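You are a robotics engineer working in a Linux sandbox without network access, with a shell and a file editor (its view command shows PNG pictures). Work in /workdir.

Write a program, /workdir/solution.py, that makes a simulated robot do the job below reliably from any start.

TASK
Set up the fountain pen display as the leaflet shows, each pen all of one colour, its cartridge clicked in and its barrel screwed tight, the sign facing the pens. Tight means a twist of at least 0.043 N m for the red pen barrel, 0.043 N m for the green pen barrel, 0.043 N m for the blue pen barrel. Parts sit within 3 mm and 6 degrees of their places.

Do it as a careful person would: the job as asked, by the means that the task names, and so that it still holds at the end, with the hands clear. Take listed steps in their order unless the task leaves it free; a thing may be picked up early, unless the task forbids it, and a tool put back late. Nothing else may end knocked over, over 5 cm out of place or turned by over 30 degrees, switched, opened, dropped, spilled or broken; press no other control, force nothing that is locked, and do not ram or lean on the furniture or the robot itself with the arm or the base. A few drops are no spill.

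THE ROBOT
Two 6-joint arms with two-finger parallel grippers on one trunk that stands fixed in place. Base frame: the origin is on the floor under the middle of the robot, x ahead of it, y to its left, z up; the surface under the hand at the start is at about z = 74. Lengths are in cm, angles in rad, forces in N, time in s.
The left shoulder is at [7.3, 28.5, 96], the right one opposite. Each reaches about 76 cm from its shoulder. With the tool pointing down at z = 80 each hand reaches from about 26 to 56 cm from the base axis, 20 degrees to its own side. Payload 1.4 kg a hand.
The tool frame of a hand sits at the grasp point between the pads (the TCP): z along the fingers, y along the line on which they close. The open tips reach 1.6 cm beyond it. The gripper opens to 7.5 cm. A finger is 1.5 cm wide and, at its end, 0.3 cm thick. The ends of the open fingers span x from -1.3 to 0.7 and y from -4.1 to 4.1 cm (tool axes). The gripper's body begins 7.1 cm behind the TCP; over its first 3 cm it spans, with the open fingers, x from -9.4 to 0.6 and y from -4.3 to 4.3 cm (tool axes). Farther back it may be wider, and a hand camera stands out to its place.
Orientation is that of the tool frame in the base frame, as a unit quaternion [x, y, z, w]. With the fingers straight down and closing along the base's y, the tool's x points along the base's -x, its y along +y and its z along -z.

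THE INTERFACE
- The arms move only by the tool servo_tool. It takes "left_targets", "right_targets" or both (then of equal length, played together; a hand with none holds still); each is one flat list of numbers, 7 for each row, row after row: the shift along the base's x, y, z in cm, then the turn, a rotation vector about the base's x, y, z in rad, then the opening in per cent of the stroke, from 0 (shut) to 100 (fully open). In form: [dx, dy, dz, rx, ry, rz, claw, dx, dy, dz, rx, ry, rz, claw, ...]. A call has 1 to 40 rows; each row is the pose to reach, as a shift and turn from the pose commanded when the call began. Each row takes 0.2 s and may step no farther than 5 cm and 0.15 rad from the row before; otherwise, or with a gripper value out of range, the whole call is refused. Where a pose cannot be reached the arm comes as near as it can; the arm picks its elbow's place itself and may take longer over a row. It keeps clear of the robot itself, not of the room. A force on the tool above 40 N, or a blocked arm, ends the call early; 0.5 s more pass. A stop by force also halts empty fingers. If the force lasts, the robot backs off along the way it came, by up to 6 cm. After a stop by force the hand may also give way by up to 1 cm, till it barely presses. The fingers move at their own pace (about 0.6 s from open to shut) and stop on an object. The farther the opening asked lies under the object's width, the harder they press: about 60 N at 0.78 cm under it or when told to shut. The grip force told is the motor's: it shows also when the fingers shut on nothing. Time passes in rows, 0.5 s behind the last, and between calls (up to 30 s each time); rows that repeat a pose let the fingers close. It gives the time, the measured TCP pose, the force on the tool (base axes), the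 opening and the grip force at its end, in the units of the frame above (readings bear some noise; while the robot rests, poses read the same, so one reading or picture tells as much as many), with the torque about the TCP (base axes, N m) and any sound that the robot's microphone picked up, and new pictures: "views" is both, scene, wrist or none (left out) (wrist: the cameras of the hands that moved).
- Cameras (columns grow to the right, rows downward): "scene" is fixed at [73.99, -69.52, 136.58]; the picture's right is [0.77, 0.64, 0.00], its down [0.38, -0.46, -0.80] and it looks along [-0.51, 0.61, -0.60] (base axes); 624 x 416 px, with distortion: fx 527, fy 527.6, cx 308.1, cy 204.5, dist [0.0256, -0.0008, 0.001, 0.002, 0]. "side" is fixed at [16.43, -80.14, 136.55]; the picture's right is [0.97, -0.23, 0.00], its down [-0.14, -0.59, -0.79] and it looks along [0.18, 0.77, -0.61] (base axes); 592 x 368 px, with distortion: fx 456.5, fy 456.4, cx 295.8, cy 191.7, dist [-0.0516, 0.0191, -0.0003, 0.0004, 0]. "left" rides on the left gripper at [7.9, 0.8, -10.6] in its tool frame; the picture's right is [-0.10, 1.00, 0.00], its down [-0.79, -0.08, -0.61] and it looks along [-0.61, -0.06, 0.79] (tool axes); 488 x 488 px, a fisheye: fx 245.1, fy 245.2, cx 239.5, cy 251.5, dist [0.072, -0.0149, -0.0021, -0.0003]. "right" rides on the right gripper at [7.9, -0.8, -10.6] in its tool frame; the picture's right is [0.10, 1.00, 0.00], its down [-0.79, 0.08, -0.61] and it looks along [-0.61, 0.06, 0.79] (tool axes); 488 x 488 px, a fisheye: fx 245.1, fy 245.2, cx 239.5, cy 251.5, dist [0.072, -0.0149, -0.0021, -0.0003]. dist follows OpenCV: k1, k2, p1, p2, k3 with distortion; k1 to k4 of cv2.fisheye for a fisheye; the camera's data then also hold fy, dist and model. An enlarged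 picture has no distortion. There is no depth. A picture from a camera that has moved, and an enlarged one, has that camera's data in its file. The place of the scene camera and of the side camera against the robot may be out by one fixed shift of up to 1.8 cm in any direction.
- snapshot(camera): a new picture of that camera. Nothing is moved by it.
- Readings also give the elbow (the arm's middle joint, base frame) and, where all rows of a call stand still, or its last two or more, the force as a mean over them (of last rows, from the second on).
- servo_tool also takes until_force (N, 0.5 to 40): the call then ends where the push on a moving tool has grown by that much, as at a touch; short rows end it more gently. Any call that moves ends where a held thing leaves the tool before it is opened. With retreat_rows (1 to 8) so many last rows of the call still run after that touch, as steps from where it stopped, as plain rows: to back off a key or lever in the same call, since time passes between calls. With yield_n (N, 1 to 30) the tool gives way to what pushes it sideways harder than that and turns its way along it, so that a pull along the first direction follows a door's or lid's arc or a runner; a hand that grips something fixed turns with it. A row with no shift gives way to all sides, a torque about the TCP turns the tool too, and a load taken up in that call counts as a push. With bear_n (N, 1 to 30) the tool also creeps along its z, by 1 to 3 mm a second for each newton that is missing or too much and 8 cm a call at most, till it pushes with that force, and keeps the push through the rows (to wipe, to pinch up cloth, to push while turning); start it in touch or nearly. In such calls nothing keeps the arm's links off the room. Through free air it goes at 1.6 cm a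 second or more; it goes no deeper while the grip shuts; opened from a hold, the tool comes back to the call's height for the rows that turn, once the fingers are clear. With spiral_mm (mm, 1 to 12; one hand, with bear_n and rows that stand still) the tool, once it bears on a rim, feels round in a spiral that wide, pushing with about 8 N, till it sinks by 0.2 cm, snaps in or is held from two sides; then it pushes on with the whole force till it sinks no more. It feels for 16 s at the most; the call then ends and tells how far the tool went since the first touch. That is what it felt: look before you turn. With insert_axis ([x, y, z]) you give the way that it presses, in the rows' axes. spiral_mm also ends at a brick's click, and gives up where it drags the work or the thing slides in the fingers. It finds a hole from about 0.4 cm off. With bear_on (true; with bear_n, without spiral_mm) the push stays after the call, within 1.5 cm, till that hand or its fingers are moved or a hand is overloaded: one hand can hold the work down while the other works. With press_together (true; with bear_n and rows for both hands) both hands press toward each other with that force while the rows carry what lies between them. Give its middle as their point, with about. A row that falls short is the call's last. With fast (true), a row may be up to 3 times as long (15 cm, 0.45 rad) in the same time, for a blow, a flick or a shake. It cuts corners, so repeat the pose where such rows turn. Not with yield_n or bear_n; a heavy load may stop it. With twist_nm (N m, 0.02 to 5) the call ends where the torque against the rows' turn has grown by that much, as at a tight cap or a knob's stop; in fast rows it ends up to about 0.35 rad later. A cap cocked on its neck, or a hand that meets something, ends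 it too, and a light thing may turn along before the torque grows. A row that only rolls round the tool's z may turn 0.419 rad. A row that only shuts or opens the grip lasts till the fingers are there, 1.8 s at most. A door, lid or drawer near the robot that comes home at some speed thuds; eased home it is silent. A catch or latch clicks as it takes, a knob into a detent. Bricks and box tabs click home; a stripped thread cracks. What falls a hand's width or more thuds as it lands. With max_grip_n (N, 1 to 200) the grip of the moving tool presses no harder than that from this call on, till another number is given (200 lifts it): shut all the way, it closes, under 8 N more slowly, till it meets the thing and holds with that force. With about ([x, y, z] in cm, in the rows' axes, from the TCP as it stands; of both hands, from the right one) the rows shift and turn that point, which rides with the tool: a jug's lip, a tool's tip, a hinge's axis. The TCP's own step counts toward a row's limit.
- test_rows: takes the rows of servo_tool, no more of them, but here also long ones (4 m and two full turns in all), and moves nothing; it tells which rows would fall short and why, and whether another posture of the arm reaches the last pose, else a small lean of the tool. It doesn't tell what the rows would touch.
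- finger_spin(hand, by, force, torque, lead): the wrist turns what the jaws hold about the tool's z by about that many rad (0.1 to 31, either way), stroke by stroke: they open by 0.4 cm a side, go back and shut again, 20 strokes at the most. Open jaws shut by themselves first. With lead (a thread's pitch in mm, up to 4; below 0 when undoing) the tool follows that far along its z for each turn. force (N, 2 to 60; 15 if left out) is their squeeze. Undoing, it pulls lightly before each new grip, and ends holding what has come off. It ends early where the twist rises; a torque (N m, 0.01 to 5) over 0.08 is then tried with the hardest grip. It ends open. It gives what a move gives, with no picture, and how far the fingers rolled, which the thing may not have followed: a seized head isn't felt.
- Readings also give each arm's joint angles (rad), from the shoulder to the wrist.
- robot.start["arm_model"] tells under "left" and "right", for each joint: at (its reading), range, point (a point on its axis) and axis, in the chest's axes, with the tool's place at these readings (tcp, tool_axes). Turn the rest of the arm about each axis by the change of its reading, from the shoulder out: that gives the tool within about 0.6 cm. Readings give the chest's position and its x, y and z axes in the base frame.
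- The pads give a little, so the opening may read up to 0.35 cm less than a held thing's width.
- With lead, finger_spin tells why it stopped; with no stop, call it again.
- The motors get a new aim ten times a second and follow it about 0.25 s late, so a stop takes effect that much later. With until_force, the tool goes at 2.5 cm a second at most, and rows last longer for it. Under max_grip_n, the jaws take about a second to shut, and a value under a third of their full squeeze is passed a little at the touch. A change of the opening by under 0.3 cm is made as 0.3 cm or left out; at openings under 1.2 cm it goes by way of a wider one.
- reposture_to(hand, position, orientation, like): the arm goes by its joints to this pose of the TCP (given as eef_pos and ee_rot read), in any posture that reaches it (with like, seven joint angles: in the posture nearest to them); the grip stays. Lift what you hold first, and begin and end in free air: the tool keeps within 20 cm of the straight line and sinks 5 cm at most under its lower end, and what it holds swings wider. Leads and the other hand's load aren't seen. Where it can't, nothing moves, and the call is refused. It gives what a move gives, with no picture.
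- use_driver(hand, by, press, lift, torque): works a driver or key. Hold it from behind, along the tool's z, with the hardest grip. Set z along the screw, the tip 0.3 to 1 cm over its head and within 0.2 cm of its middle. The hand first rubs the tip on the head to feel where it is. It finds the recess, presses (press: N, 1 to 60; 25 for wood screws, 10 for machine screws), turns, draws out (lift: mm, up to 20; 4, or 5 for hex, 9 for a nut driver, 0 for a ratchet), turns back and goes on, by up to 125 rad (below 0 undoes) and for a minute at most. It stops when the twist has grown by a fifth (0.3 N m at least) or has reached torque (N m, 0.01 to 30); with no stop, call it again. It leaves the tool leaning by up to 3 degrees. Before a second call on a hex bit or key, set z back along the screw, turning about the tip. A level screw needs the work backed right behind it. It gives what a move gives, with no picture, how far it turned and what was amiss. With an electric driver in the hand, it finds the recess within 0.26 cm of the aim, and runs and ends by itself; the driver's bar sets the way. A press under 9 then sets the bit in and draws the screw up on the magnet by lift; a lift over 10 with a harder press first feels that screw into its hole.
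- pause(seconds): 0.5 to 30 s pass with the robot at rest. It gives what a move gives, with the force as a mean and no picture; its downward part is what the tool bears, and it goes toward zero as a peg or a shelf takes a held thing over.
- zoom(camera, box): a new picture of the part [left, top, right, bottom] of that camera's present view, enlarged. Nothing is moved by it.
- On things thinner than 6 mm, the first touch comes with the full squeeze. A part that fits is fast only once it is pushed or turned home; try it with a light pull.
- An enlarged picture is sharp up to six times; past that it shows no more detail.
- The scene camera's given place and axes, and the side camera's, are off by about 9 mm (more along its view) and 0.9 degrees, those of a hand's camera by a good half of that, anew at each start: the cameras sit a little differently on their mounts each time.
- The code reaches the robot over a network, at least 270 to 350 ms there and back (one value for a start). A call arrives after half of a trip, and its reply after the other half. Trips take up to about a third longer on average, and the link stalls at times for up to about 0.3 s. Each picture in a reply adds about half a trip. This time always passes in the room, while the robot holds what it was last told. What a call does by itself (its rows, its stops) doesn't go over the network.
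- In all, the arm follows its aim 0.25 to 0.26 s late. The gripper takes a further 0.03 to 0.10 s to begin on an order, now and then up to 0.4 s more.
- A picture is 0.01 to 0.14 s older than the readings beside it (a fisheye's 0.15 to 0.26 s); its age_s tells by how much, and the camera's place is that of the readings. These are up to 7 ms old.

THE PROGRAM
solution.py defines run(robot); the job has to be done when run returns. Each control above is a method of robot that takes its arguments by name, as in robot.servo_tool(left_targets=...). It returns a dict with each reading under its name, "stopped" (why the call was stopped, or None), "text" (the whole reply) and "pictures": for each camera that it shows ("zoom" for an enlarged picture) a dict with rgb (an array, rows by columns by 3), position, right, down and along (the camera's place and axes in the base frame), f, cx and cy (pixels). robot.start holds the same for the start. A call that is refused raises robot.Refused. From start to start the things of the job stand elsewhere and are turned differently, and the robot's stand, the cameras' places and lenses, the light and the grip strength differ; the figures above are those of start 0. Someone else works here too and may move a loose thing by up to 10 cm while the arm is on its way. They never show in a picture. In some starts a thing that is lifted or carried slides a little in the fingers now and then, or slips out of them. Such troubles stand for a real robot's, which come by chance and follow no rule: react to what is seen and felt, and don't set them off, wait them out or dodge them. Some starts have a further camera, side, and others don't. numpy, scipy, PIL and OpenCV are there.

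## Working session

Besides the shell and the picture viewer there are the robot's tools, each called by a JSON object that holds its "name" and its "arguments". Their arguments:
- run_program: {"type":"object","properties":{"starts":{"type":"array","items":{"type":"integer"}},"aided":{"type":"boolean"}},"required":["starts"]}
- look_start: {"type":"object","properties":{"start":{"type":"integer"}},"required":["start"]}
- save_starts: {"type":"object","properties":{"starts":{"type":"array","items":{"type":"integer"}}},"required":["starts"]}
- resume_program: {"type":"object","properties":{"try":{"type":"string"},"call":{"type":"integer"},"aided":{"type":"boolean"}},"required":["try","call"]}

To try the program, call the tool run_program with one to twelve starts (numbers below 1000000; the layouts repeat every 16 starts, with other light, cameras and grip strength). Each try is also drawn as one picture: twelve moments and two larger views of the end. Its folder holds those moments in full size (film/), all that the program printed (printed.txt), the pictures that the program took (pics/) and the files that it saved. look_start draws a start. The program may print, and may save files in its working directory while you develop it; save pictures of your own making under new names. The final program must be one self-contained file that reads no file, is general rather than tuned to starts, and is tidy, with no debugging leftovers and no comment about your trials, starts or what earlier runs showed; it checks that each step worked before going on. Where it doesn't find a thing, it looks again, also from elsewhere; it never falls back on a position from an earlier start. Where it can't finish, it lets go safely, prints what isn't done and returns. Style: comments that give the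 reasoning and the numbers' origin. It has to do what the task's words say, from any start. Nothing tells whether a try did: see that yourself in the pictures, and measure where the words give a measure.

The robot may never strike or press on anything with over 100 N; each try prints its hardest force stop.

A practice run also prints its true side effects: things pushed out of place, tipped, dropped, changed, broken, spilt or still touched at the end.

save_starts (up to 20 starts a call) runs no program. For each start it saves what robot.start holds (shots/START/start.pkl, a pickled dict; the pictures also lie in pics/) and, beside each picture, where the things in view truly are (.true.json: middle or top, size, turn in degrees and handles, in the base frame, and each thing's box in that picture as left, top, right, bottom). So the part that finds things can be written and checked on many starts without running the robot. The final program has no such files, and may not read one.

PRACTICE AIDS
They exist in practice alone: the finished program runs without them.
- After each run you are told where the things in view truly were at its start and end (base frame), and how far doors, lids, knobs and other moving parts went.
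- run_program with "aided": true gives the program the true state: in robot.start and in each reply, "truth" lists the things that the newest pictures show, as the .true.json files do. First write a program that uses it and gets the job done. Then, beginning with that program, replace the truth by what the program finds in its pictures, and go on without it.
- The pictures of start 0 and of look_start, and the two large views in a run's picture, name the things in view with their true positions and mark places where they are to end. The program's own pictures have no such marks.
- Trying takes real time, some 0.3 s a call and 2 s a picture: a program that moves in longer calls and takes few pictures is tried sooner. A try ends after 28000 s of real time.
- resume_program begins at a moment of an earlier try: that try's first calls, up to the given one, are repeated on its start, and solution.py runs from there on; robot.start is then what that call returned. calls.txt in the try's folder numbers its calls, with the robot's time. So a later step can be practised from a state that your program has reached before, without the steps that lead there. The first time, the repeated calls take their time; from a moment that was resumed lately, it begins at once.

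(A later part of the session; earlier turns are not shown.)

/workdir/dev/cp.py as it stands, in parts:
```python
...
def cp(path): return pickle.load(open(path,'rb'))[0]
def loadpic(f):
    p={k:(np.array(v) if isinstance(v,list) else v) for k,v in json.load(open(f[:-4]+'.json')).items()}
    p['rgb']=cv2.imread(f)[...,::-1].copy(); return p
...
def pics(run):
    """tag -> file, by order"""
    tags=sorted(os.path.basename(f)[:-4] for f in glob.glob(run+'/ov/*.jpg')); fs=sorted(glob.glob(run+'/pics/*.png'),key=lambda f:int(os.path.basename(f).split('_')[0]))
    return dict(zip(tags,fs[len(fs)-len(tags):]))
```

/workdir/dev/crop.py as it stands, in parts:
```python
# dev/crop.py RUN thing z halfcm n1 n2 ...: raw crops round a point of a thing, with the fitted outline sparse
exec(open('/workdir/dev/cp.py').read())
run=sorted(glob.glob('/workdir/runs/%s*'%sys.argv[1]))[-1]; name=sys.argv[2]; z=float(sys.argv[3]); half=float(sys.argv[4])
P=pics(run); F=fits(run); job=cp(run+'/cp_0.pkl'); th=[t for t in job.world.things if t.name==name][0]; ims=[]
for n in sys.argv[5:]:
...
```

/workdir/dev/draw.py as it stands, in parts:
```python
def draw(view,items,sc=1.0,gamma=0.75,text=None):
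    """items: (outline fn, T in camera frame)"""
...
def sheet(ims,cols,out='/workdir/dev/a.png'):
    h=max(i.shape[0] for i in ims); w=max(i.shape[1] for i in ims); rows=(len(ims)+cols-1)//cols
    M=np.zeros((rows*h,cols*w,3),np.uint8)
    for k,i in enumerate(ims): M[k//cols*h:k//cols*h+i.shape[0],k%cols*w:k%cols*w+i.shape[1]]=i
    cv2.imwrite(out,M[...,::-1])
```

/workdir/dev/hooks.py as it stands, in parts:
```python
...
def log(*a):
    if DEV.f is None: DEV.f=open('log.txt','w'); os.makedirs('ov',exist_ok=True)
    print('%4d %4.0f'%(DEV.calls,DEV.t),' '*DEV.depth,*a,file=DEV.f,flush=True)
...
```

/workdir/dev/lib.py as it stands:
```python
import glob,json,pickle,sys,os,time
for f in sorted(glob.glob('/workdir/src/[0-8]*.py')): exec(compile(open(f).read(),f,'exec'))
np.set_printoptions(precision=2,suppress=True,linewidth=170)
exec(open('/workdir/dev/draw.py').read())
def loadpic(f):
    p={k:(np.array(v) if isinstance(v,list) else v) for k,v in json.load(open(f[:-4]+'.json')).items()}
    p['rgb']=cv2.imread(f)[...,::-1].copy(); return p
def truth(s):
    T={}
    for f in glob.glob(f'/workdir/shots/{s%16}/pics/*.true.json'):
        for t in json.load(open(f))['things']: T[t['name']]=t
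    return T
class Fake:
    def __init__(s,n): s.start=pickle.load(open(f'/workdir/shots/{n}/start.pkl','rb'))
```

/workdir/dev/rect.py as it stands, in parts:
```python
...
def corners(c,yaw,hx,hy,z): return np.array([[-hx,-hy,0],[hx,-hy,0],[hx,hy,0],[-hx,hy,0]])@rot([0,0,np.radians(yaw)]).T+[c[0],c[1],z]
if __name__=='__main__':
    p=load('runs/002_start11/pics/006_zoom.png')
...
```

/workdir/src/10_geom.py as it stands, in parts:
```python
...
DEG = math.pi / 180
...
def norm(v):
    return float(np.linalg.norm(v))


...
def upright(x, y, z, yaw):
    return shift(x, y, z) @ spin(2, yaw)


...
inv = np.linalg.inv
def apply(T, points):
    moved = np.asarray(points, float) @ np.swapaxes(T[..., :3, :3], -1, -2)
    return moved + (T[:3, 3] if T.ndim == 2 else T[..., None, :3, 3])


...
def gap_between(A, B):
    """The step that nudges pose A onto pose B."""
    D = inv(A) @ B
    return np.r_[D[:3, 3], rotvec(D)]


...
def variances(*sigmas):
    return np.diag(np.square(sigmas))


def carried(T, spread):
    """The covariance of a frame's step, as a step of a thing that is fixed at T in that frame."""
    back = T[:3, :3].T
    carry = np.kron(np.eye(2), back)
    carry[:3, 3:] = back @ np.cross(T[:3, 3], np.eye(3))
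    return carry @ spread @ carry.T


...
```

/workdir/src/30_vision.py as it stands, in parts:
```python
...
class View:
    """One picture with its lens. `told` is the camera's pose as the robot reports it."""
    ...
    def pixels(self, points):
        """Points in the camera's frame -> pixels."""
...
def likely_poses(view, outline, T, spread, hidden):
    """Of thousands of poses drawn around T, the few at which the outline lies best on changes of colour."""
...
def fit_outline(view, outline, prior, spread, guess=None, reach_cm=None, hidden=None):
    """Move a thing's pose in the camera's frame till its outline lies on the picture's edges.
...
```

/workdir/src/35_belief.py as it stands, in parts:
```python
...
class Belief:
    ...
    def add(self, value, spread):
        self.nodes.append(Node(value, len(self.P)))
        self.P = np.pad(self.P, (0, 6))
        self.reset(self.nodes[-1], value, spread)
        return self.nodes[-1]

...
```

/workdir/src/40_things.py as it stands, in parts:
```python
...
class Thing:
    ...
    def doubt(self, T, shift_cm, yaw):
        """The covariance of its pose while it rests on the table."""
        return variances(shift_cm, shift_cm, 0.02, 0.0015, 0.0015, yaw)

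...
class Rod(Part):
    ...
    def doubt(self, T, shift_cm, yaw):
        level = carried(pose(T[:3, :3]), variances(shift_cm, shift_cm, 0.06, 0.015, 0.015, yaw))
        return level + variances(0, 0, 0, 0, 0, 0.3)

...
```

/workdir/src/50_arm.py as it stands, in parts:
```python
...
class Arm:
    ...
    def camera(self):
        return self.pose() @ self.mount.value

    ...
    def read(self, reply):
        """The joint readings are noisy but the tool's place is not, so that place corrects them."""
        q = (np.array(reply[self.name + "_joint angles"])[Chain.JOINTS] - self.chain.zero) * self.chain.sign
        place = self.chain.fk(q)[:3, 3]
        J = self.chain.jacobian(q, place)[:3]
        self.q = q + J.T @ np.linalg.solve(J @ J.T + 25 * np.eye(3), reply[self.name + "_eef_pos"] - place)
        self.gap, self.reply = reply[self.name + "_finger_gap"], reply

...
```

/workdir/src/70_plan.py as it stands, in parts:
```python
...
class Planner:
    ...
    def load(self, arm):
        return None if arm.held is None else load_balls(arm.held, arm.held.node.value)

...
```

```bash
cd /workdir && cat dev/cp.py dev/m1.py build.sh dev/ov.py && ls dev runs/029_start41 | head -90
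```

```text
# load a checkpoint offline: exec this, then job=cp(path)
import types,sys,pickle,glob,os,time,json
_s=types.ModuleType('sol'); sys.modules['sol']=_s; _s.__dict__['__name__']='sol'
for f in sorted(glob.glob('/workdir/src/[0-8]*.py')): exec(compile(open(f).read(),f,'exec'),_s.__dict__)
exec(open('/workdir/dev/draw.py').read(),_s.__dict__)
globals().update({k:v for k,v in _s.__dict__.items() if not k.startswith('__')})
np.set_printoptions(precision=2,suppress=True,linewidth=170)
def cp(path): return pickle.load(open(path,'rb'))[0]
def loadpic(f):
    p={k:(np.array(v) if isinstance(v,list) else v) for k,v in json.load(open(f[:-4]+'.json')).items()}
    p['rgb']=cv2.imread(f)[...,::-1].copy(); return p
def fits(run):
    out=[]
    with open(run+'/fits.pkl','rb') as f:
        while True:
            try: out.append(pickle.load(f))
            except EOFError: return out
def pics(run):
    """tag -> file, by order"""
    tags=sorted(os.path.basename(f)[:-4] for f in glob.glob(run+'/ov/*.jpg')); fs=sorted(glob.glob(run+'/pics/*.png'),key=lambda f:int(os.path.basename(f).split('_')[0]))
    return dict(zip(tags,fs[len(fs)-len(tags):]))
_init,_sur,_per=Job.__init__,Job.survey,Job.persist
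def __init__(self,robot): _init(self,robot); DEV.job=self
def survey(self): _sur(self); report(self); save(self,'0')
def persist(self,part):
    if part in self.done: return
    _per(self,part); save(self,str(len(self.done)))
    if DEV.calls>LIMIT: raise Exception('too many calls')
Job.__init__,Job.survey,Job.persist=__init__,survey,persist
LIMIT=1700
def main(robot): _run(robot)
#!/bin/bash
# ./build.sh            -> final program;  ./build.sh dev/m1.py -> with hooks and that main
cd /workdir; cat src/*.py > solution.py
[ -n "$1" ] && cat dev/hooks.py $1 >> solution.py
python -c "import ast;ast.parse(open('solution.py').read())" && wc -l solution.py
exec(open('/workdir/dev/lib.py').read())
NAME={'stand':'wooden pen stand','nib holder':'nib holder','barrel holder':'barrel holder','bottle':'square ink bottle','leaflet':'fountain pen leaflet','sign':'header sign'}
def tpose(th,tr):
    n=NAME.get(th.name,th.name.replace('cartridge','ink cartridge').replace(' barrel',' pen barrel'))
    t=tr[n]; x,y,z=t['centre']; yaw=t['yaw']*DEG
    if isinstance(th,Nib): return upright(x,y,z,yaw-math.pi/2)@spin(1,math.pi/2)@shift(z=-2.9)
    if isinstance(th,(Rod,Sign,Bottle)): return upright(x,y,t['foot_top_z'][0],yaw)
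    return th.resting(x,y,yaw)
def fitfree(v,th,T0,uv=None,sp=(0.5,0.08)):
    T=inv(v.told)@T0
    if uv is not None:   # uv: pixel of the thing's middle
        c=apply(T,np.mean([np.add(b[1],b[2])/2 for b in th.boxes],axis=0)); d=norm(c); r=unit(np.r_[(np.array(uv)-v.centre)/v.f,1])
        T=pose(swing(unit(c),r))@T
    best=None
    rolls=np.arange(0,60,15)*DEG if isinstance(th,Nib) else [0]
    for r in rolls:
      for k in range(5):
        g=shift(*(np.random.default_rng(k).normal(size=3)*0.3*(k>0)))@T@spin(2,r)
        f=fit_outline(v,th.outline,g,variances(*[sp[0]*2]*3,*[sp[1]]*3),None,0.6)
        if best is None or f.score>best.score: best=f
    return best
def true_world(s):
    w=World(Fake(s)); tr=truth(s); Z=1e-6*np.eye(6)
    for th in w.things:
        if th is w.leaflet: continue
        par={Cartridge:w.barrel_holder,Barrel:w.barrel_holder,Sign:w.nib_holder}.get(type(th))
        T=tpose(th,tr) if th is not w.sign else w.nib_holder.pose()@NibHolder.SIGN
        w.put(th,par,T if par is None else inv(par.pose())@T,Z)
    e=w.fixed[0]
    w.observe(e,e.lens,w.stand)
    if not w.locate(e,e.lens,w.leaflet): print('no leaflet')
    return w
def plan_map(w,x0=18,x1=78,y0=-12,y1=56,sc=7,text=''):
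    im=np.full((int((x1-x0)*sc),int((y1-y0)*sc),3),40,np.uint8)
    px=lambda P:np.c_[(y1-P[:,1])*sc,(x1-P[:,0])*sc]
    for y in(30,-30):
        for r in(50,60): cv2.circle(im,tuple(int(v) for v in px(np.array([[6,y]]))[0]),r*sc,(70,70,70),1)
    for th in w.known():
        col={'red':(255,60,60),'green':(60,255,60),'blue':(90,140,255)}.get(getattr(th,'colour',''),(200,200,200))
        for T,lo,hi in th.placed_boxes():
            cv2.polylines(im,[cv2.convexHull((16*px(apply(T,box_corners(lo,hi)))).astype(np.int32))],True,col,1,cv2.LINE_AA,4)
    cv2.putText(im,text,(3,14),0,0.5,(255,255,0),1)
    return im
dev:
L
V
a.png
an1.py
an10.pkl
an10.py
an11.py
an12.pkl
an12.py
an13.pkl
an13.py
an14.pkl
an14.py
an15.py
an16.py
an17.py
an2.py
an3.py
an4.py
an5.py
an6.py
an7.py
an8.py
an9.py
b.png
base.py
cal.pkl
cmp.py
cp.py
crop.py
draw.py
e1.py
e2.py
e3.py
e4.py
e5.py
e6.py
ed.py
edge.py
feas.py
hooks.py
kin.py
kin0.py
lay.py
lib.py
m1.py
m2.py
m3.py
m_left0.png
m_left1.png
m_right0.png
m_right1.png
m_scene0.png
m_scene1.png
m_side0.png
m_side1.png
mont.py
ov.py
pecks.py
rect.py
sh1.py
sh2.py
st0.py
truth.py
xarm.py
zat.py

runs/029_start41:
calls.txt
cp_0.pkl
cp_1.pkl
cp_2.pkl
cp_3.pkl
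cp_4.pkl
cp_5.pkl
cp_6.pkl
cp_7.pkl
cp_8.pkl
cp_9.pkl
film
film.png
fits.pkl
log.txt
ov
pics
printed.txt
solution.py
```

```bash
cd /workdir && cat dev/lib.py dev/hooks.py dev/draw.py dev/ed.py dev/L dev/V; ls runs/029_start41/pics | head -30; ls runs/029_start41/ov | head -30; ls shots
```

```text
import glob,json,pickle,sys,os,time
for f in sorted(glob.glob('/workdir/src/[0-8]*.py')): exec(compile(open(f).read(),f,'exec'))
np.set_printoptions(precision=2,suppress=True,linewidth=170)
exec(open('/workdir/dev/draw.py').read())
def loadpic(f):
    p={k:(np.array(v) if isinstance(v,list) else v) for k,v in json.load(open(f[:-4]+'.json')).items()}
    p['rgb']=cv2.imread(f)[...,::-1].copy(); return p
def truth(s):
    T={}
    for f in glob.glob(f'/workdir/shots/{s%16}/pics/*.true.json'):
        for t in json.load(open(f))['things']: T[t['name']]=t
    return T
class Fake:
    def __init__(s,n): s.start=pickle.load(open(f'/workdir/shots/{n}/start.pkl','rb'))


# ======================= development hooks (not in the final program) =======================
import os, pickle, sys, time, traceback
np.set_printoptions(precision=2, suppress=True, linewidth=200)
exec(open('/workdir/dev/draw.py').read())
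class DEV: calls=0; t=0.0; depth=0; n=0; job=None; f=None; view=None; items=[]; notes=[]; pics=0; robot=None
def log(*a):
    if DEV.f is None: DEV.f=open('log.txt','w'); os.makedirs('ov',exist_ok=True)
    print('%4d %4.0f'%(DEV.calls,DEV.t),' '*DEV.depth,*a,file=DEV.f,flush=True)
def nm(x):
    if hasattr(x,'name'): return x.name
    if isinstance(x,Grip):
        return 'grip(tilt %.0f w %.2f span %.2f c %.1f)'%(math.degrees(math.atan2(-x.T[2,0],-x.T[2,2])),x.width,x.span,x.cost)
    if isinstance(x,(list,tuple)): return '['+','.join(nm(y) for y in x)+']'
    if isinstance(x,float): return '%.2f'%x
    if isinstance(x,np.ndarray): return str(x) if x.size<8 else 'arr'
    return '' if callable(x) else str(x)
class Spy:
    def __init__(s,r): s.__dict__['r']=r
    def __getattr__(s,k):
        f=getattr(s.r,k)
        if k in('start','Refused'): return f
        def call(**kw):
            DEV.calls+=1; r=f(**kw); DEV.t=r.get('time_s',DEV.t)
            if k in('zoom','snapshot'): DEV.pics+=1
            odd=[l for l in r['text'].split('\n') if any(w in l.lower() for w in('sound','click','thud','crack','short','heard','left the'))]
            if k=='test_rows' and odd: log('TEST',r['text'][:600])
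            elif r.get('stopped') or odd: log('!!',k,r.get('stopped'),' / '.join(odd)[:300])
            return r
        return call
    def __reduce__(s): return (int,())
def traced(cls,*names):
    for n in names:
        def mk(f,n):
            def g(self,*a,**k):
                log('>',n,*[nm(x) for x in a]); DEV.depth+=1
                try: return f(self,*a,**k)
                finally: DEV.depth-=1
            return g
        if hasattr(cls,n): setattr(cls,n,mk(getattr(cls,n),n))
def flush_view():
    if DEV.view is not None:
        v,name=DEV.view
        cv2.imwrite('ov/%s.jpg'%name,draw(v,DEV.items,1.0,0.6,name+'\n'+'\n'.join(DEV.notes))[...,::-1])
    DEV.view,DEV.items,DEV.notes=None,[],[]
_pic=World.picture
def picture(self,eye,*a,**k):
    flush_view(); v=_pic(self,eye,*a,**k); v.tag='%04d_%s'%(DEV.calls,eye.name); DEV.view=(v,v.tag); return v
World.picture=picture
def note(view,th,fit,col,what):
    if DEV.view and DEV.view[0] is view and fit.seen:
        DEV.items.append((th.outline,fit.T,col)); DEV.notes.append('%s %s %.2f/%d'%(what,th.name,fit.agree,fit.seen))
_fit,_learn,_search,_obs=World.fit,World.learn,World.search,World.observe
def fit(self,eye,view,th,*a,**k):
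    f=_fit(self,eye,view,th,*a,**k); f.view=view; DEV.last=f; return f
def search(self,eye,view,th,least):
    f=_search(self,eye,view,th,least)
    if f is None: log('  search',eye.name,th.name,'none')
    else: f.view=view
    return f
def learn(self,eye,th,f):
    if len(f.rows)==1: log('  %s roll %.1f'%(eye.name,f.rest[0]*0.02/DEG)); return _learn(self,eye,th,f)
    rd,nd=lambda: inv(eye.camera())@th.pose(),eye.camera_nodes()+th.nodes()
    su=self.belief.surprise(rd,nd,f); T0=rd(); _learn(self,eye,th,f); T1=rd(); d=gap_between(T0,T1)
    view=getattr(f,'view',DEV.last.view if hasattr(DEV,'last') else None); f.view=view
    note(f.view,th,Fit(T1,agree=f.agree,seen=f.seen),(0,255,255),'')
    log('  %s sees %s %.2f/%d su %.1f d %s r %s'%(eye.name,th.name,f.agree,f.seen,su,10*(T1-T0)[:3,3].round(2),(d[3:]/DEG).round(1)))
    with open('fits.pkl','ab') as o: pickle.dump((getattr(f.view,'tag',None),th.name,T1,f.agree,eye.camera(),th.parent and th.parent.name),o)
def observe(self,eye,view,th,*a,**k):
    r=_obs(self,eye,view,th,*a,**k)
    if r is False: note(view,th,DEV.last,(255,0,0),'NO'); log('  %s MISSES %s %.2f/%d'%(eye.name,th.name,DEV.last.agree,DEV.last.seen))
    return r
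World.fit,World.learn,World.search,World.observe=fit,learn,search,observe
_cf=Arm.can_follow
def can_follow(self,path):
    r=_cf(self,path)
    if not r: log('PATH',self.chain.low,self.chain.high,*[self.readings(q)+self.sag for q in path[::4]])
    return r
Arm.can_follow=can_follow
_follow,_grip=Arm.follow,Arm.grip
def follow(self,path,*a,**k):
    _follow(self,path,*a,**k); T=self.pose()
    log('  %s %d rows at %s miss mm %s q %s'%(self.name,len(path),T[:3,3].round(1),(10*(T-self.chain.fk(path[-1]))[:3,3]).round(1),np.round(1e3*(self.angles()-path[-1])).astype(int)))
def grip(self,*a,**k):
    _grip(self,*a,**k); log('  %s grip %s -> gap %.2f force %.1f'%(self.name,a,self.gap,self.reply[self.name+'_grasp_force']))
Arm.follow,Arm.grip=follow,grip
for cls in (Lookout,Hands,globals().get('Job')):
    if cls: traced(cls,*[n for n,f in vars(cls).items() if callable(f) and n[0]!='_' and n not in
        ('look','nearest_arms','park','travel','furnish','set_out','insist_on','spot','way','stages','parked','try_to','work','vote','seen_anyhow','check_hold','sight') and not isinstance(f,staticmethod)])
def report(job):
    w=job.world
    for th in w.known():
        T=th.pose(); log('  =',th.name,apply(T,(0,0,getattr(th,'length',0)/2)).round(2),'yaw %.1f'%(yaw_of(T)/DEG if not(isinstance(th,Rod) and th.lies()) else math.atan2(-T[1,2],-T[0,2])/DEG-90),'lean %.1f'%(lean_of(T)/DEG),th.parent and th.parent.name)
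    for a in w.arms: log('  =',a.name,'offsets',a.offset.value/DEG,'sd',np.sqrt(np.diag(w.belief.P)[a.offset.at])/DEG,'foot',a.foot.value*(1,1,1,1e3,1e3,1e3),'cap %.3f'%(0.13*np.exp(a.cap.value[2])),'sd %.2f'%w.belief.P[a.cap.at,a.cap.at][2,2]**.5)
def save(job,name):
    for e in job.world.arms+job.world.fixed: e.lens._blurred={}
    for a in job.world.arms: a.reply={k:v for k,v in a.reply.items() if k!='pictures'}
    pickle.dump((job,DEV.calls),open('cp_%s.pkl'%name,'wb')); log('CHECKPOINT',name,DEV.calls)
def load(path,robot):
    job,DEV.calls=pickle.load(open(path,'rb')); job.world.robot=robot
    for a in job.world.arms: a.robot=robot
    return job
class _M: pass
_m=_M(); _m.__dict__=globals(); sys.modules['sol']=_m
for _c in list(globals().values()):
    if isinstance(_c,type) and _c.__module__==Thing.__module__ and _c is not Thing: _c.__module__='sol'
Thing.__module__='sol'
_run=run
def run(robot):
    t0=time.process_time()
    try: main(Spy(robot))
    except Exception as e:
        log(traceback.format_exc()); print('EXC',repr(e)[:200])
    flush_view()
    if DEV.job: report(DEV.job)
    print('calls',DEV.calls,'pics',DEV.pics,'t %.0f'%DEV.t,'cpu %.0f'%(time.process_time()-t0))
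def draw(view,items,sc=1.0,gamma=0.75,text=None):
    """items: (outline fn, T in camera frame)"""
    im=(255*(view.rgb/255)**gamma).astype(np.uint8)
    im[view.hidden>0]=im[view.hidden>0]*0.85+np.array([22,0,22])
    im=cv2.resize(im,None,fx=sc,fy=sc,interpolation=cv2.INTER_CUBIC if sc>=1 else cv2.INTER_AREA)
    for it in items:
        outline,T=it[:2]; col=it[2] if len(it)>2 else (0,255,255)
        P=apply(T,outline(inv(T)[:3,3])[:,:3]); P=P[P[:,2]>1]
        for u in view.pixels(P):
            x,y=(int(round(x)) for x in np.clip((u+.5)*sc-.5,-99,9999))
            if sc*view.f[0]/np.linalg.norm(T[:3,3])>12: cv2.circle(im,(x,y),1,col,-1)
            elif 0<=x<im.shape[1] and 0<=y<im.shape[0]: im[y,x]=col
    if text:
        for k,l in enumerate(text.split('\n')):
            cv2.putText(im,l,(3,12+13*k),0,0.42,(0,0,0),3); cv2.putText(im,l,(3,12+13*k),0,0.42,(255,255,0),1)
    return im
def sheet(ims,cols,out='/workdir/dev/a.png'):
    h=max(i.shape[0] for i in ims); w=max(i.shape[1] for i in ims); rows=(len(ims)+cols-1)//cols
    M=np.zeros((rows*h,cols*w,3),np.uint8)
    for k,i in enumerate(ims): M[k//cols*h:k//cols*h+i.shape[0],k%cols*w:k%cols*w+i.shape[1]]=i
    cv2.imwrite(out,M[...,::-1])
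def sub(p,*pairs):
    import glob
    p=glob.glob('/workdir/src/%s*'%p)[0] if not p.startswith('/') else p
    s=open(p).read()
    for a,b in zip(pairs[::2],pairs[1::2]):
        assert s.count(a)==1,(p,s.count(a),a)
        s=s.replace(a,b)
    open(p,'w').write(s)
def between(p,a,b,new):
    import glob
    p=glob.glob('/workdir/src/%s*'%p)[0] if not p.startswith('/') else p; s=open(p).read()
    assert s.count(a)==1,(p,s.count(a),a)
    i=s.index(a); j=s.index(b,i+1) if b else len(s)
    open(p,'w').write(s[:i]+new+s[j:])
#!/bin/bash
# dev/L [run] [from-pattern]: the log of a run, short
d=$(ls -d /workdir/runs/${1:-}* | tail -1); echo $d
if [ -n "$2" ]; then sed -n "/$2/,\$p" $d/log.txt; else cat $d/log.txt; fi | grep -v '  = \|^  File\|^    .*[~^]\{3\}\|^    try: return' | sed 's/  */ /g;s/\[ /[/g;s/ \]/]/g;s/\. / /g;s/\.\]/]/g' | cut -c1-170
#!/bin/bash
# dev/V RUN cols scale n1 n2 ... : overlays by call number
d=$(ls -d /workdir/runs/$1* | tail -1); c=$2; s=$3; shift 3; fs=""
for n in "$@"; do fs="$fs $(ls $d/ov/$(printf %04d $n)_*)"; done
python /workdir/dev/mont.py /workdir/dev/a.png $c x$s $fs
000_left.json
000_left.png
000_right.json
000_right.png
000_scene.json
000_scene.png
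000_side.json
000_side.png
004_scene.json
004_scene.png
005_zoom.json
005_zoom.png
006_zoom.json
006_zoom.png
007_zoom.json
007_zoom.png
008_zoom.json
008_zoom.png
009_zoom.json
009_zoom.png
010_zoom.json
010_zoom.png
011_zoom.json
011_zoom.png
012_zoom.json
012_zoom.png
014_zoom.json
014_zoom.png
017_left.json
017_left.png
0003_scene.jpg
0004_scene.jpg
0005_scene.jpg
0006_scene.jpg
0007_scene.jpg
0008_scene.jpg
0009_scene.jpg
0010_side.jpg
0011_scene.jpg
0012_side.jpg
0014_left.jpg
0015_left.jpg
0017_left.jpg
0018_left.jpg
0020_left.jpg
0021_left.jpg
0024_left.jpg
0025_left.jpg
0028_right.jpg
0029_right.jpg
0031_right.jpg
0032_right.jpg
0034_right.jpg
0035_right.jpg
0037_right.jpg
0038_right.jpg
0040_scene.jpg
0041_scene.jpg
0042_scene.jpg
0043_scene.jpg
0
1
10
11
12
13
14
15
2
3
4
5
6
7
8
9
```

```bash
cd /workdir && for d in runs/02[3-9]_start*; do echo "$(basename $d): $(sed -n '1,/CHECKPOINT/p' $d/log.txt | grep -i 'bottle' | grep -v '> find\|  = ' | sed 's/  */ /g' | awk '{ if ($3=="search") printf "%s:%s-none ", $1,$4; else printf "%s:%s-%s ", $1,$3,$6}')"; done
```

```text
023_start0: 40:scene-none 41:scene-none 47:side-none 48:side-none 51:left-none 52:left-none 59:right-none 62:right-none 66:right-none 67:right-none 71:left-none 74:left-0.66/98 
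023_start10: 45:scene-0.74/125 
023_start4: 45:scene-0.75/125 
023_start5: 39:scene-0.65/125 
023_start8: 39:scene-0.71/120 
023_start9: 42:scene-0.76/126 
024_start4: 
025_start4: 
026_start0: 42:scene-none 43:scene-none 49:side-none 52:left-none 53:left-none 59:left-0.69/101 
026_start10: 40:scene-0.75/125 
026_start4: 42:scene-0.74/125 
026_start5: 42:scene-0.65/125 
026_start8: 39:scene-none 40:scene-none 45:side-0.85/125 
026_start9: 41:scene-0.74/126 
027_start20: 39:scene-0.74/115 
027_start21: 42:scene-0.62/125 
027_start24: 39:scene-0.64/124 
027_start25: 44:side-0.79/125 
027_start26: 39:scene-none 40:scene-none 46:side-none 50:left-none 51:left-none 56:left-none 57:left-none 61:right-0.63/120 
027_start48: 43:scene-0.76/125 
028_start18: 41:scene-0.90/121 
028_start22: 43:scene-0.70/126 
028_start23: 40:scene-0.74/125 
028_start27: 39:scene-0.64/121 
028_start29: 39:scene-0.70/125 
028_start30: 44:scene-none 45:scene-none 49:side-0.76/125 
029_start33: 43:scene-none 44:scene-none 49:side-0.72/126 
029_start34: 41:scene-none 42:scene-none 47:side-0.75/125 
029_start35: 45:scene-none 46:scene-none 52:side-none 55:left-none 56:left-none 59:left-none 60:left-none 63:left-none 64:left-none 68:right-none 69:right-none 77:left-none 81:right-none 82:right-none 85:right-0.79/98 
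029_start38: 44:scene-none 49:side-0.98/155 
029_start39: 41:scene-0.60/125 
029_start41: 41:scene-none 42:scene-none 46:side-none 47:side-none 51:left-none 52:left-none 57:left-none 58:left-none 62:right-none 63:right-none 66:right-none 67:right-none 70:right-none 74:left-none 75:left-none 80:left-none 81:left-0.64/61 
029_start44: 39:scene-0.70/154 
029_start47: 40:scene-none 41:scene-none 46:side-none 47:side-none 50:left-none 53:left-none 54:left-none 57:left-none 58:left-none 62:right-none 63:right-none 66:right-0.81/118 
```

```bash
cd /workdir && cat > dev/b1.py <<'EOF'
exec(open('/workdir/dev/cp.py').read())
import re
def truth(s):
    T={}
    for f in glob.glob(f'/workdir/shots/{s%16}/pics/*.true.json'):
        for t in json.load(open(f))['things']: T[t['name']]=t
    return T
def cases():
  for d in sorted(glob.glob('/workdir/runs/02[6-9]_start*')):
    if not os.path.exists(d+'/cp_0.pkl'): continue
    s=int(d.split('start')[1]); job=cp(d+'/cp_0.pkl'); w=job.world; P=pics(d)
    t=truth(s)['square ink bottle']; T=upright(*t['centre'][:2],74,t['yaw']*DEG)
    txt=open(d+'/log.txt').read().split('CHECKPOINT')[0]
    seen=set()
    for m in re.finditer(r'^ *(\d+) +\d+ +(?:search (scene|side) bottle|(scene|side) sees bottle)',txt,re.M):
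        n,c=int(m[1]),m[2] or m[3]; eye=[e for e in w.fixed if e.name==c][0]
        v=View(loadpic(P['%04d_%s'%(n,c)])); uv=v.pixels(apply(inv(eye.camera())@T,(0,0,2.5)))
        if np.all((uv>60)&(uv<v.size-60)) and c not in seen:
            seen.add(c); yield os.path.basename(d)+' '+c,job,eye,v,T
if __name__=='__main__':
  ims=[]
  for name,job,eye,v,T in cases():
    b=job.world.bottle; Tc=inv(eye.camera())@T
    f=fit_outline(v,b.outline,Tc,b.doubt(T,0.3,0.03)+Belief.FLOOR)
    uv=v.pixels(apply(Tc,(0,0,2.8))); r=int(4.6*v.f[0]/norm(Tc[:3,3]))
    out=[]
    for items in([],[(b.outline,f.T)]):
        im=draw(v,items,1.0,0.6); im=np.pad(im,((r,r),(r,r),(0,0)))[int(uv[1]):int(uv[1])+2*r,int(uv[0]):int(uv[0])+2*r]
        out.append(cv2.resize(im,(190,190),interpolation=cv2.INTER_AREA))
    im=np.hstack(out); cv2.putText(im,'%s %.2f'%(name[4:],f.agree),(2,12),0,0.42,(255,255,0),1); ims.append(im)
  print(len(ims)); sheet(ims[-24:],4)
EOF
python dev/b1.py
```

```text
32
```

View /workdir/dev/a.png

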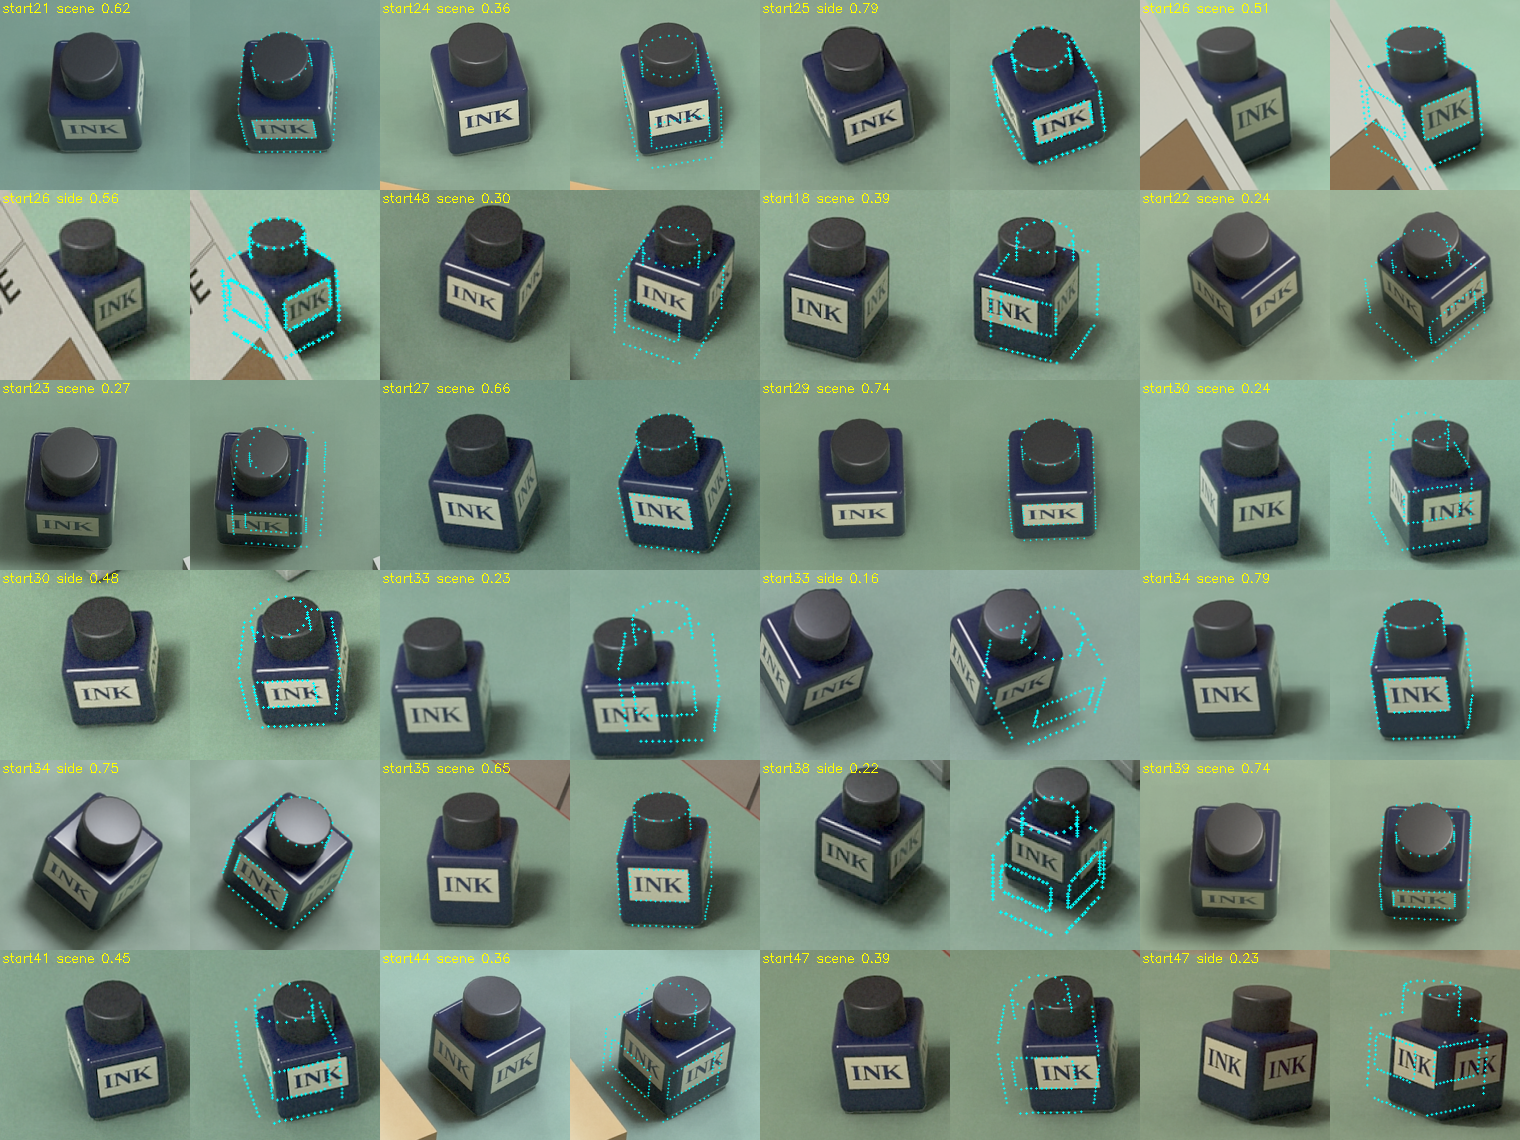

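```bash
cd /workdir && cat > dev/b2.py <<'EOF'
__name__='x'; exec(open('/workdir/dev/b1.py').read())
C=[]
for name,job,eye,v,T in cases():
    b=job.world.bottle; Tc=inv(eye.camera())@T; sp=b.doubt(T,1,0.02)+carried(Tc,variances(0,0,1,0,0,0))*0+variances(.7,.7,.7,.012,.012,.012)
    f=max((fit_outline(v,b.outline,Tc,sp,g,0.35) for g in likely_poses(v,b.outline,Tc,sp,lambda p,e:np.zeros(len(p),bool))),key=lambda f:f.score)
    print(name,'%.2f'%f.agree,f.seen,gap_between(Tc,f.T).round(2)); v._blurred={}
    C.append((name,v,Tc,f.T,f.agree))
pickle.dump(C,open('/workdir/dev/bottle.pkl','wb'))
print(truth(0)['square ink bottle'])
ims=[]
for name,v,Tc,T,a in [C[k] for k in(10,15,17,19,21,25)]:
    uv=v.pixels(apply(T,(0,0,2.8))); r=int(4.0*v.f[0]/norm(T[:3,3])); sc=250/r
    im=draw(v,[(b.outline,T)],sc,0.6); r=250; im=np.pad(im,((r,r),(r,r),(0,0)))[int(uv[1]*sc):int(uv[1]*sc)+2*r,int(uv[0]*sc):int(uv[0]*sc)+2*r]
    cv2.putText(im,'%s %.2f'%(name[4:],a),(2,12),0,0.42,(255,255,0),1); ims.append(im)
sheet(ims,3)
EOF
python dev/b2.py
```

```text
026_start0 scene 0.74 124 [-1.11 -0.94 -0.52  0.01 -0.   -0.  ]
026_start10 scene 0.78 125 [ 0.27 -0.87 -0.46 -0.   -0.01 -0.  ]
026_start4 scene 0.81 125 [-1.41  1.04 -0.17 -0.01 -0.01  0.01]
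026_start5 scene 0.68 125 [ 0.84  0.58 -0.47  0.    0.01  0.  ]
026_start8 scene 0.75 120 [-0.91 -0.92 -0.44  0.01  0.01 -0.01]
026_start8 side 0.84 125 [-0.97 -0.55 -0.42 -0.   -0.    0.02]
026_start9 scene 0.84 126 [-1.12  0.68 -0.71 -0.01  0.    0.01]
027_start20 scene 0.73 120 [-0.12  0.02 -0.55 -0.01  0.01 -0.  ]
027_start21 scene 0.64 125 [ 0.62  0.05 -0.39  0.    0.01  0.  ]
027_start24 scene 0.71 124 [-0.99  0.4  -0.3   0.   -0.01 -0.  ]
027_start25 side 0.82 125 [-0.31 -0.72 -0.36  0.01  0.   -0.01]
027_start26 scene 0.53 155 [ 0.26  0.88 -0.27 -0.    0.01  0.01]
027_start26 side 0.56 155 [ 0.21  0.73 -0.21 -0.    0.01  0.01]
027_start48 scene 0.82 125 [ 1.81 -0.1  -0.32 -0.    0.01 -0.01]
028_start18 scene 0.91 121 [-1.19  0.51 -0.45 -0.01  0.    0.  ]
028_start22 scene 0.75 126 [-1.1  -0.57 -0.38  0.01  0.   -0.01]
028_start23 scene 0.77 125 [-1.09 -0.15 -0.59 -0.01 -0.    0.02]
028_start27 scene 0.81 121 [ 0.39 -0.16 -0.49  0.    0.01  0.  ]
028_start29 scene 0.90 125 [ 0.28  0.43 -0.72 -0.02  0.   -0.  ]
028_start30 scene 0.84 123 [-0.82 -0.37 -0.79  0.01  0.   -0.01]
028_start30 side 0.80 125 [-0.83  0.58 -0.38  0.   -0.01 -0.01]
029_start33 scene 0.82 124 [ 1.67  0.4  -0.69  0.01  0.    0.01]
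029_start33 side 0.81 126 [ 1.74  1.13 -0.45 -0.    0.01  0.  ]
029_start34 scene 0.82 124 [-0.37  0.73 -0.45 -0.01  0.    0.  ]
029_start34 side 0.79 125 [-0.67 -0.13 -0.71 -0.   -0.01  0.  ]
029_start35 scene 0.75 124 [ 0.5   0.15 -0.39 -0.    0.01  0.01]
029_start38 side 0.97 155 [-0.33  1.73  0.3  -0.01 -0.    0.  ]
029_start39 scene 0.81 125 [-0.05  0.25 -0.66 -0.01  0.01  0.02]
029_start41 scene 0.79 124 [-1.03 -0.34 -0.47  0.01  0.   -0.01]
029_start44 scene 0.70 154 [-0.88 -0.17 -0.12  0.01 -0.   -0.  ]
029_start47 scene 0.78 124 [ 1.01  0.86 -0.4  -0.01 -0.   -0.01]
029_start47 side 0.78 154 [ 0.67  0.71 -0.11 -0.01 -0.    0.01]
{'name': 'square ink bottle', 'centre': [30.3, -7.1, 76.8], 'size': [4.0, 4.0, 5.6], 'yaw': -156.0, 'tilt': 0, 'foot_top_z': [74.0, 79.6], 'box': [157, 158, 197, 200]}
```

View /workdir/dev/a.png

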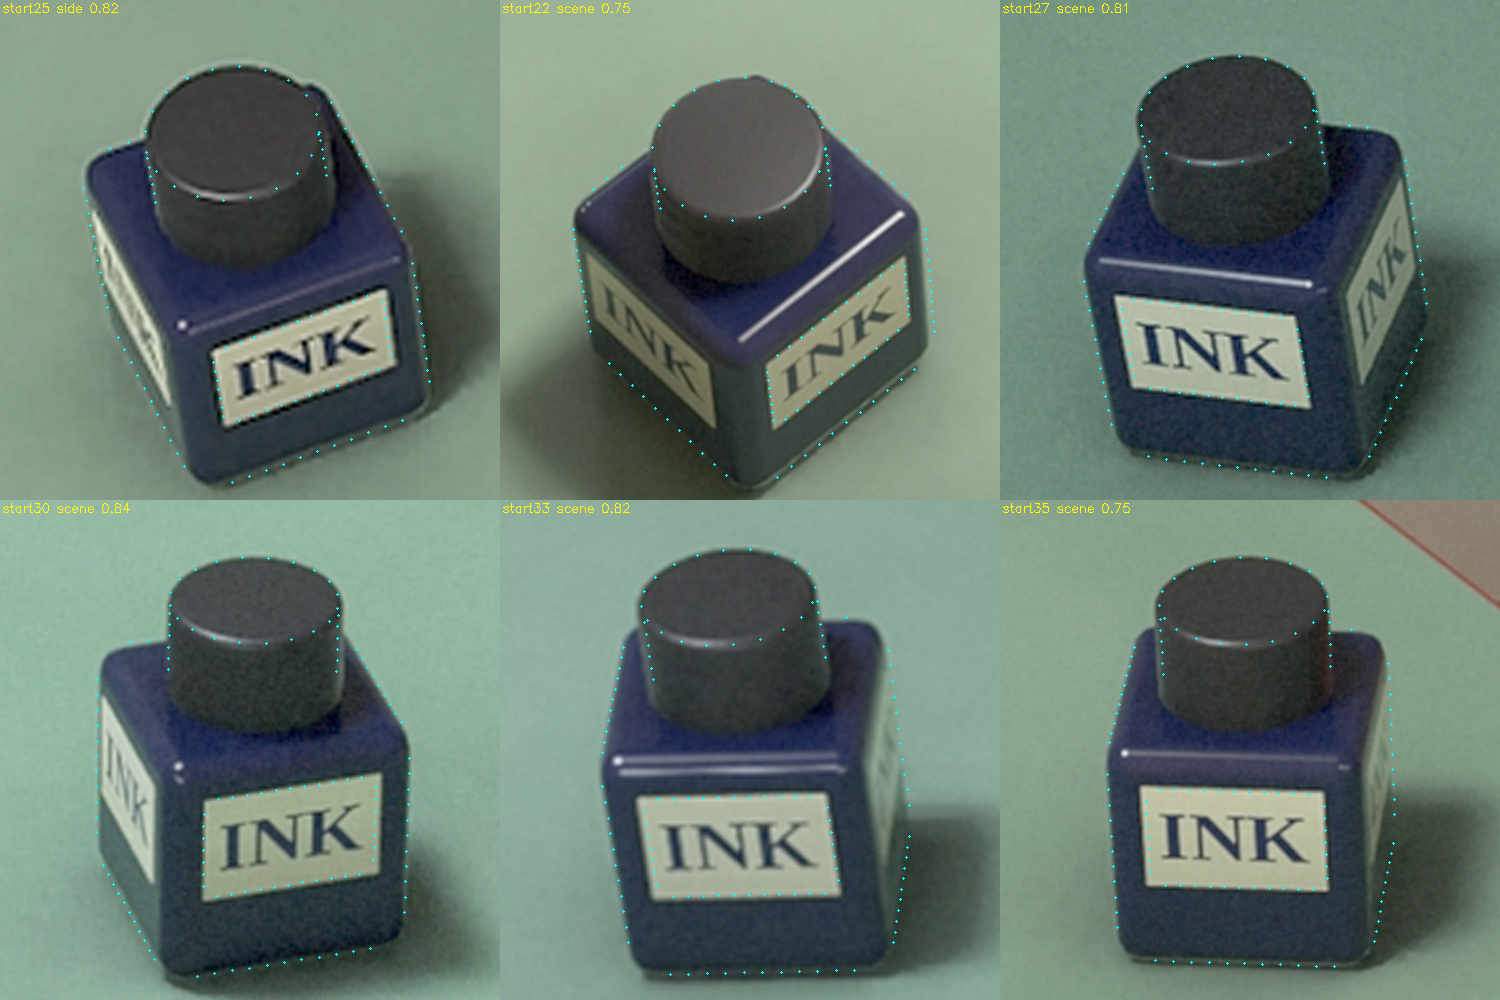

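```bash
cd /workdir && cat src/38_hand.py | sed -n 60,155p && sed -n 95,149p src/10_geom.py
```

```text
    parts = []
    for side in (-1, 1):
        def at(x, y, z):
            return np.array([x, side * (gap / 2 + y), z])
        outer = [at(FRONT, 0.28, 1.44), at(FRONT, 0.72, -1.0), at(FRONT, 1.9, -3.98)]
        inner = [at(0.5, 0, 1.62), at(-0.45, 0, 1.62), at(-2.64, 0, -1.24)]
        parts += [line_edge(a, b, side * EY, LIGHTER, 0.2) for a, b in zip(outer, outer[1:])]
        parts += [line_edge(a, b, -side * EY, LIGHTER, 0.25) for a, b in zip(inner, inner[1:])]
        parts.append(line_edge(at(FRONT, 0.08, TIP), at(FRONT, 0.25, TIP), EZ, LIGHTER, 0.05))
    return np.vstack(parts)


def aimed(heading, tilt):
    """Tool orientations with the fingers tilted from straight down toward a heading.

    The camera lies on the side away from the heading, so a positive tilt lowers it.
    """
    return spin(2, heading) @ spin(1, -np.asarray(tilt)) @ DOWN


def grid(*values):
    return [axis.ravel() for axis in np.meshgrid(*values, indexing="ij")]


def placed(R, points):
    T = R.copy()
    T[..., :3, 3] = points
    return T


def from_the_top(low, tilt):
    """A tool pose that pinches the z axis from above, with the fingertips down to height `low`.

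    A tilted finger meets the axis near its lowest corner, so that much of its pad lies on it.
    """
    x = (FRONT + BACK) / 2 + 0.38 * np.clip(tilt / 25, -1, 1)
    dip = max((corner - x) * math.sin(tilt * DEG) for corner in (FRONT, BACK))
    return shift(z=low + dip) @ aimed(0, tilt * DEG) @ shift(-x, 0, -TIP)


def from_the_side(z, tilt, past):
    """A tool pose that pinches the z axis at height z, with the fingertips `past` beyond it."""
    behind = (past - (FRONT - BACK) / 2 * abs(math.cos(tilt * DEG))) / abs(math.sin(tilt * DEG))
    return shift(z=z) @ aimed(0, tilt * DEG) @ shift(-(FRONT + BACK) / 2, 0, behind - TIP)


def lowest_tip(T, gap, down):
    """How far the fingertips of a hand at T reach in a direction."""
    return float((apply(T, box_corners((BACK, -gap / 2 - 0.3, TIP), (FRONT, gap / 2 + 0.3, TIP))) @ down).max())


class Grip:
    """A way to hold a thing: the tool's pose T in its frame. A makeshift one only serves to move
    the thing out into the open.

    The fingers may shut on it askew, from the pose `entry` with `span` between them, and turn it.
    """

    def __init__(self, T, width, cost, makeshift=False, kind=None, entry=None, span=None):
        self.T, self.width, self.cost, self.makeshift, self.kind = T, width, cost, makeshift, kind
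        self.entry, self.span = T if entry is None else entry, span or width

    def askew(self, point, axis, angle, cost):
        """The same grip, begun with the hand turned about an axis through a point of the thing."""
        entry = about(point, spin(axis, angle * DEG)) @ self.T
        span = self.width / math.cos(angle * DEG) + 1.4 * abs(math.tan(angle * DEG))
        return Grip(self.T, self.width, self.cost + cost, self.makeshift, self.kind, entry, span)


def all_round(grips, count, fold):
    """Grips from `count` headings round the z axis. Those that the thing's symmetry (`fold` times
    in a turn) makes alike are of one kind."""
    return [Grip(spin(2, 2 * math.pi * k / count) @ grip.T, grip.width, grip.cost,
                 kind=(grip, k % max(1, count // fold))) for grip in grips for k in range(count)]


def top_grips(low, width, cost=0.0):
    """A tilt of about 15 degrees keeps the hand under its wrist, where it is stiffest."""
    return [Grip(from_the_top(low, tilt), width, cost + ((tilt - 15) / 35) ** 2)
            for tilt in (-15, 0, 10, 20, 30, 38, 45, 52, 59)]


def table_grips(places, radius, width, makeshift=False):
    """Grips on a rod that lies with its x pointing down, with the fingertips on the table.

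    To reach far or keep off a wall, the hand may lean along the rod and across it, and may come
    askew: the rod then swivels into line as the fingers shut.
    """
    grips = []
    for (z, cost), way, lean, across in itertools.product(
            places, (-1, 1), (0, -12, 12, -25, 25, -35, 35, -45, 45, -55, 55), (0, -12, 12, -24, 24, -33, 33)):
        T = spin(2, (across + 90 - 90 * way) * DEG) @ from_the_side(z, way * (90 + lean), 0.6 * radius)
        grip = Grip(shift(x=radius - lowest_tip(T, width, EX)) @ T, width,
                    cost + (lean / 40) ** 2 + (across / 17) ** 2, makeshift)
        grips += [grip.askew((0, 0, z), 0, angle, (angle / 24) ** 2) for angle in (0, -15, 15, -28, 28, -40, 40)]
    return grips


def nudge(T, step):
    """T shifted by step[:3] and turned by step[3:], both along its own axes."""
    return T @ pose(rot(step[3:]), step[:3])


def gap_between(A, B):
    """The step that nudges pose A onto pose B."""
    D = inv(A) @ B
    return np.r_[D[:3, 3], rotvec(D)]


def box_corners(low, high):
    return np.array(list(itertools.product(*zip(low, high))), float)


def variances(*sigmas):
    return np.diag(np.square(sigmas))


def carried(T, spread):
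    """The covariance of a frame's step, as a step of a thing that is fixed at T in that frame."""
    back = T[:3, :3].T
    carry = np.kron(np.eye(2), back)
    carry[:3, 3:] = back @ np.cross(T[:3, 3], np.eye(3))
    return carry @ spread @ carry.T


class Boxes:
    """Many boxes at once, each given as (pose, low corner, high corner)."""

    def __init__(self, boxes):
        self.into = inv(np.array([T @ shift(*np.add(low, high) / 2) for T, low, high in boxes]))
        self.half = np.array([np.subtract(high, low) / 2 for _, low, high in boxes])

    def distance(self, points):
        """From each point to the nearest box; negative inside one."""
        flat = points.reshape(-1, 3).astype(np.float32)
        best = np.full(len(flat), np.inf, np.float32)
        for into, half in zip(self.into.astype(np.float32), self.half.astype(np.float32)):
            x, y, z = np.abs(into[:3, :3] @ flat.T + into[:3, 3:]) - half[:, None]
            outside = np.sqrt(np.maximum(x, 0) ** 2 + np.maximum(y, 0) ** 2 + np.maximum(z, 0) ** 2)
            best = np.minimum(best, np.where(outside > 0, outside, np.maximum(np.maximum(x, y), z)))
        return best.reshape(points.shape[:-1])

    def hide(self, points, eye, margin):
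        """Which points cannot be seen from the eye for a box in the way."""
        a = apply(self.into, points)
        way = apply(self.into, eye[None]) - a
        way[np.abs(way) < 1e-9] = 1e-9
        size = (self.half + margin)[:, None]
        near, far = (-size - a) / way, (size - a) / way
        enter, leave = np.minimum(near, far).max(axis=2), np.maximum(near, far).min(axis=2)
        return ((enter < leave) & (leave > 0) & (enter < 1)).any(axis=0)
```

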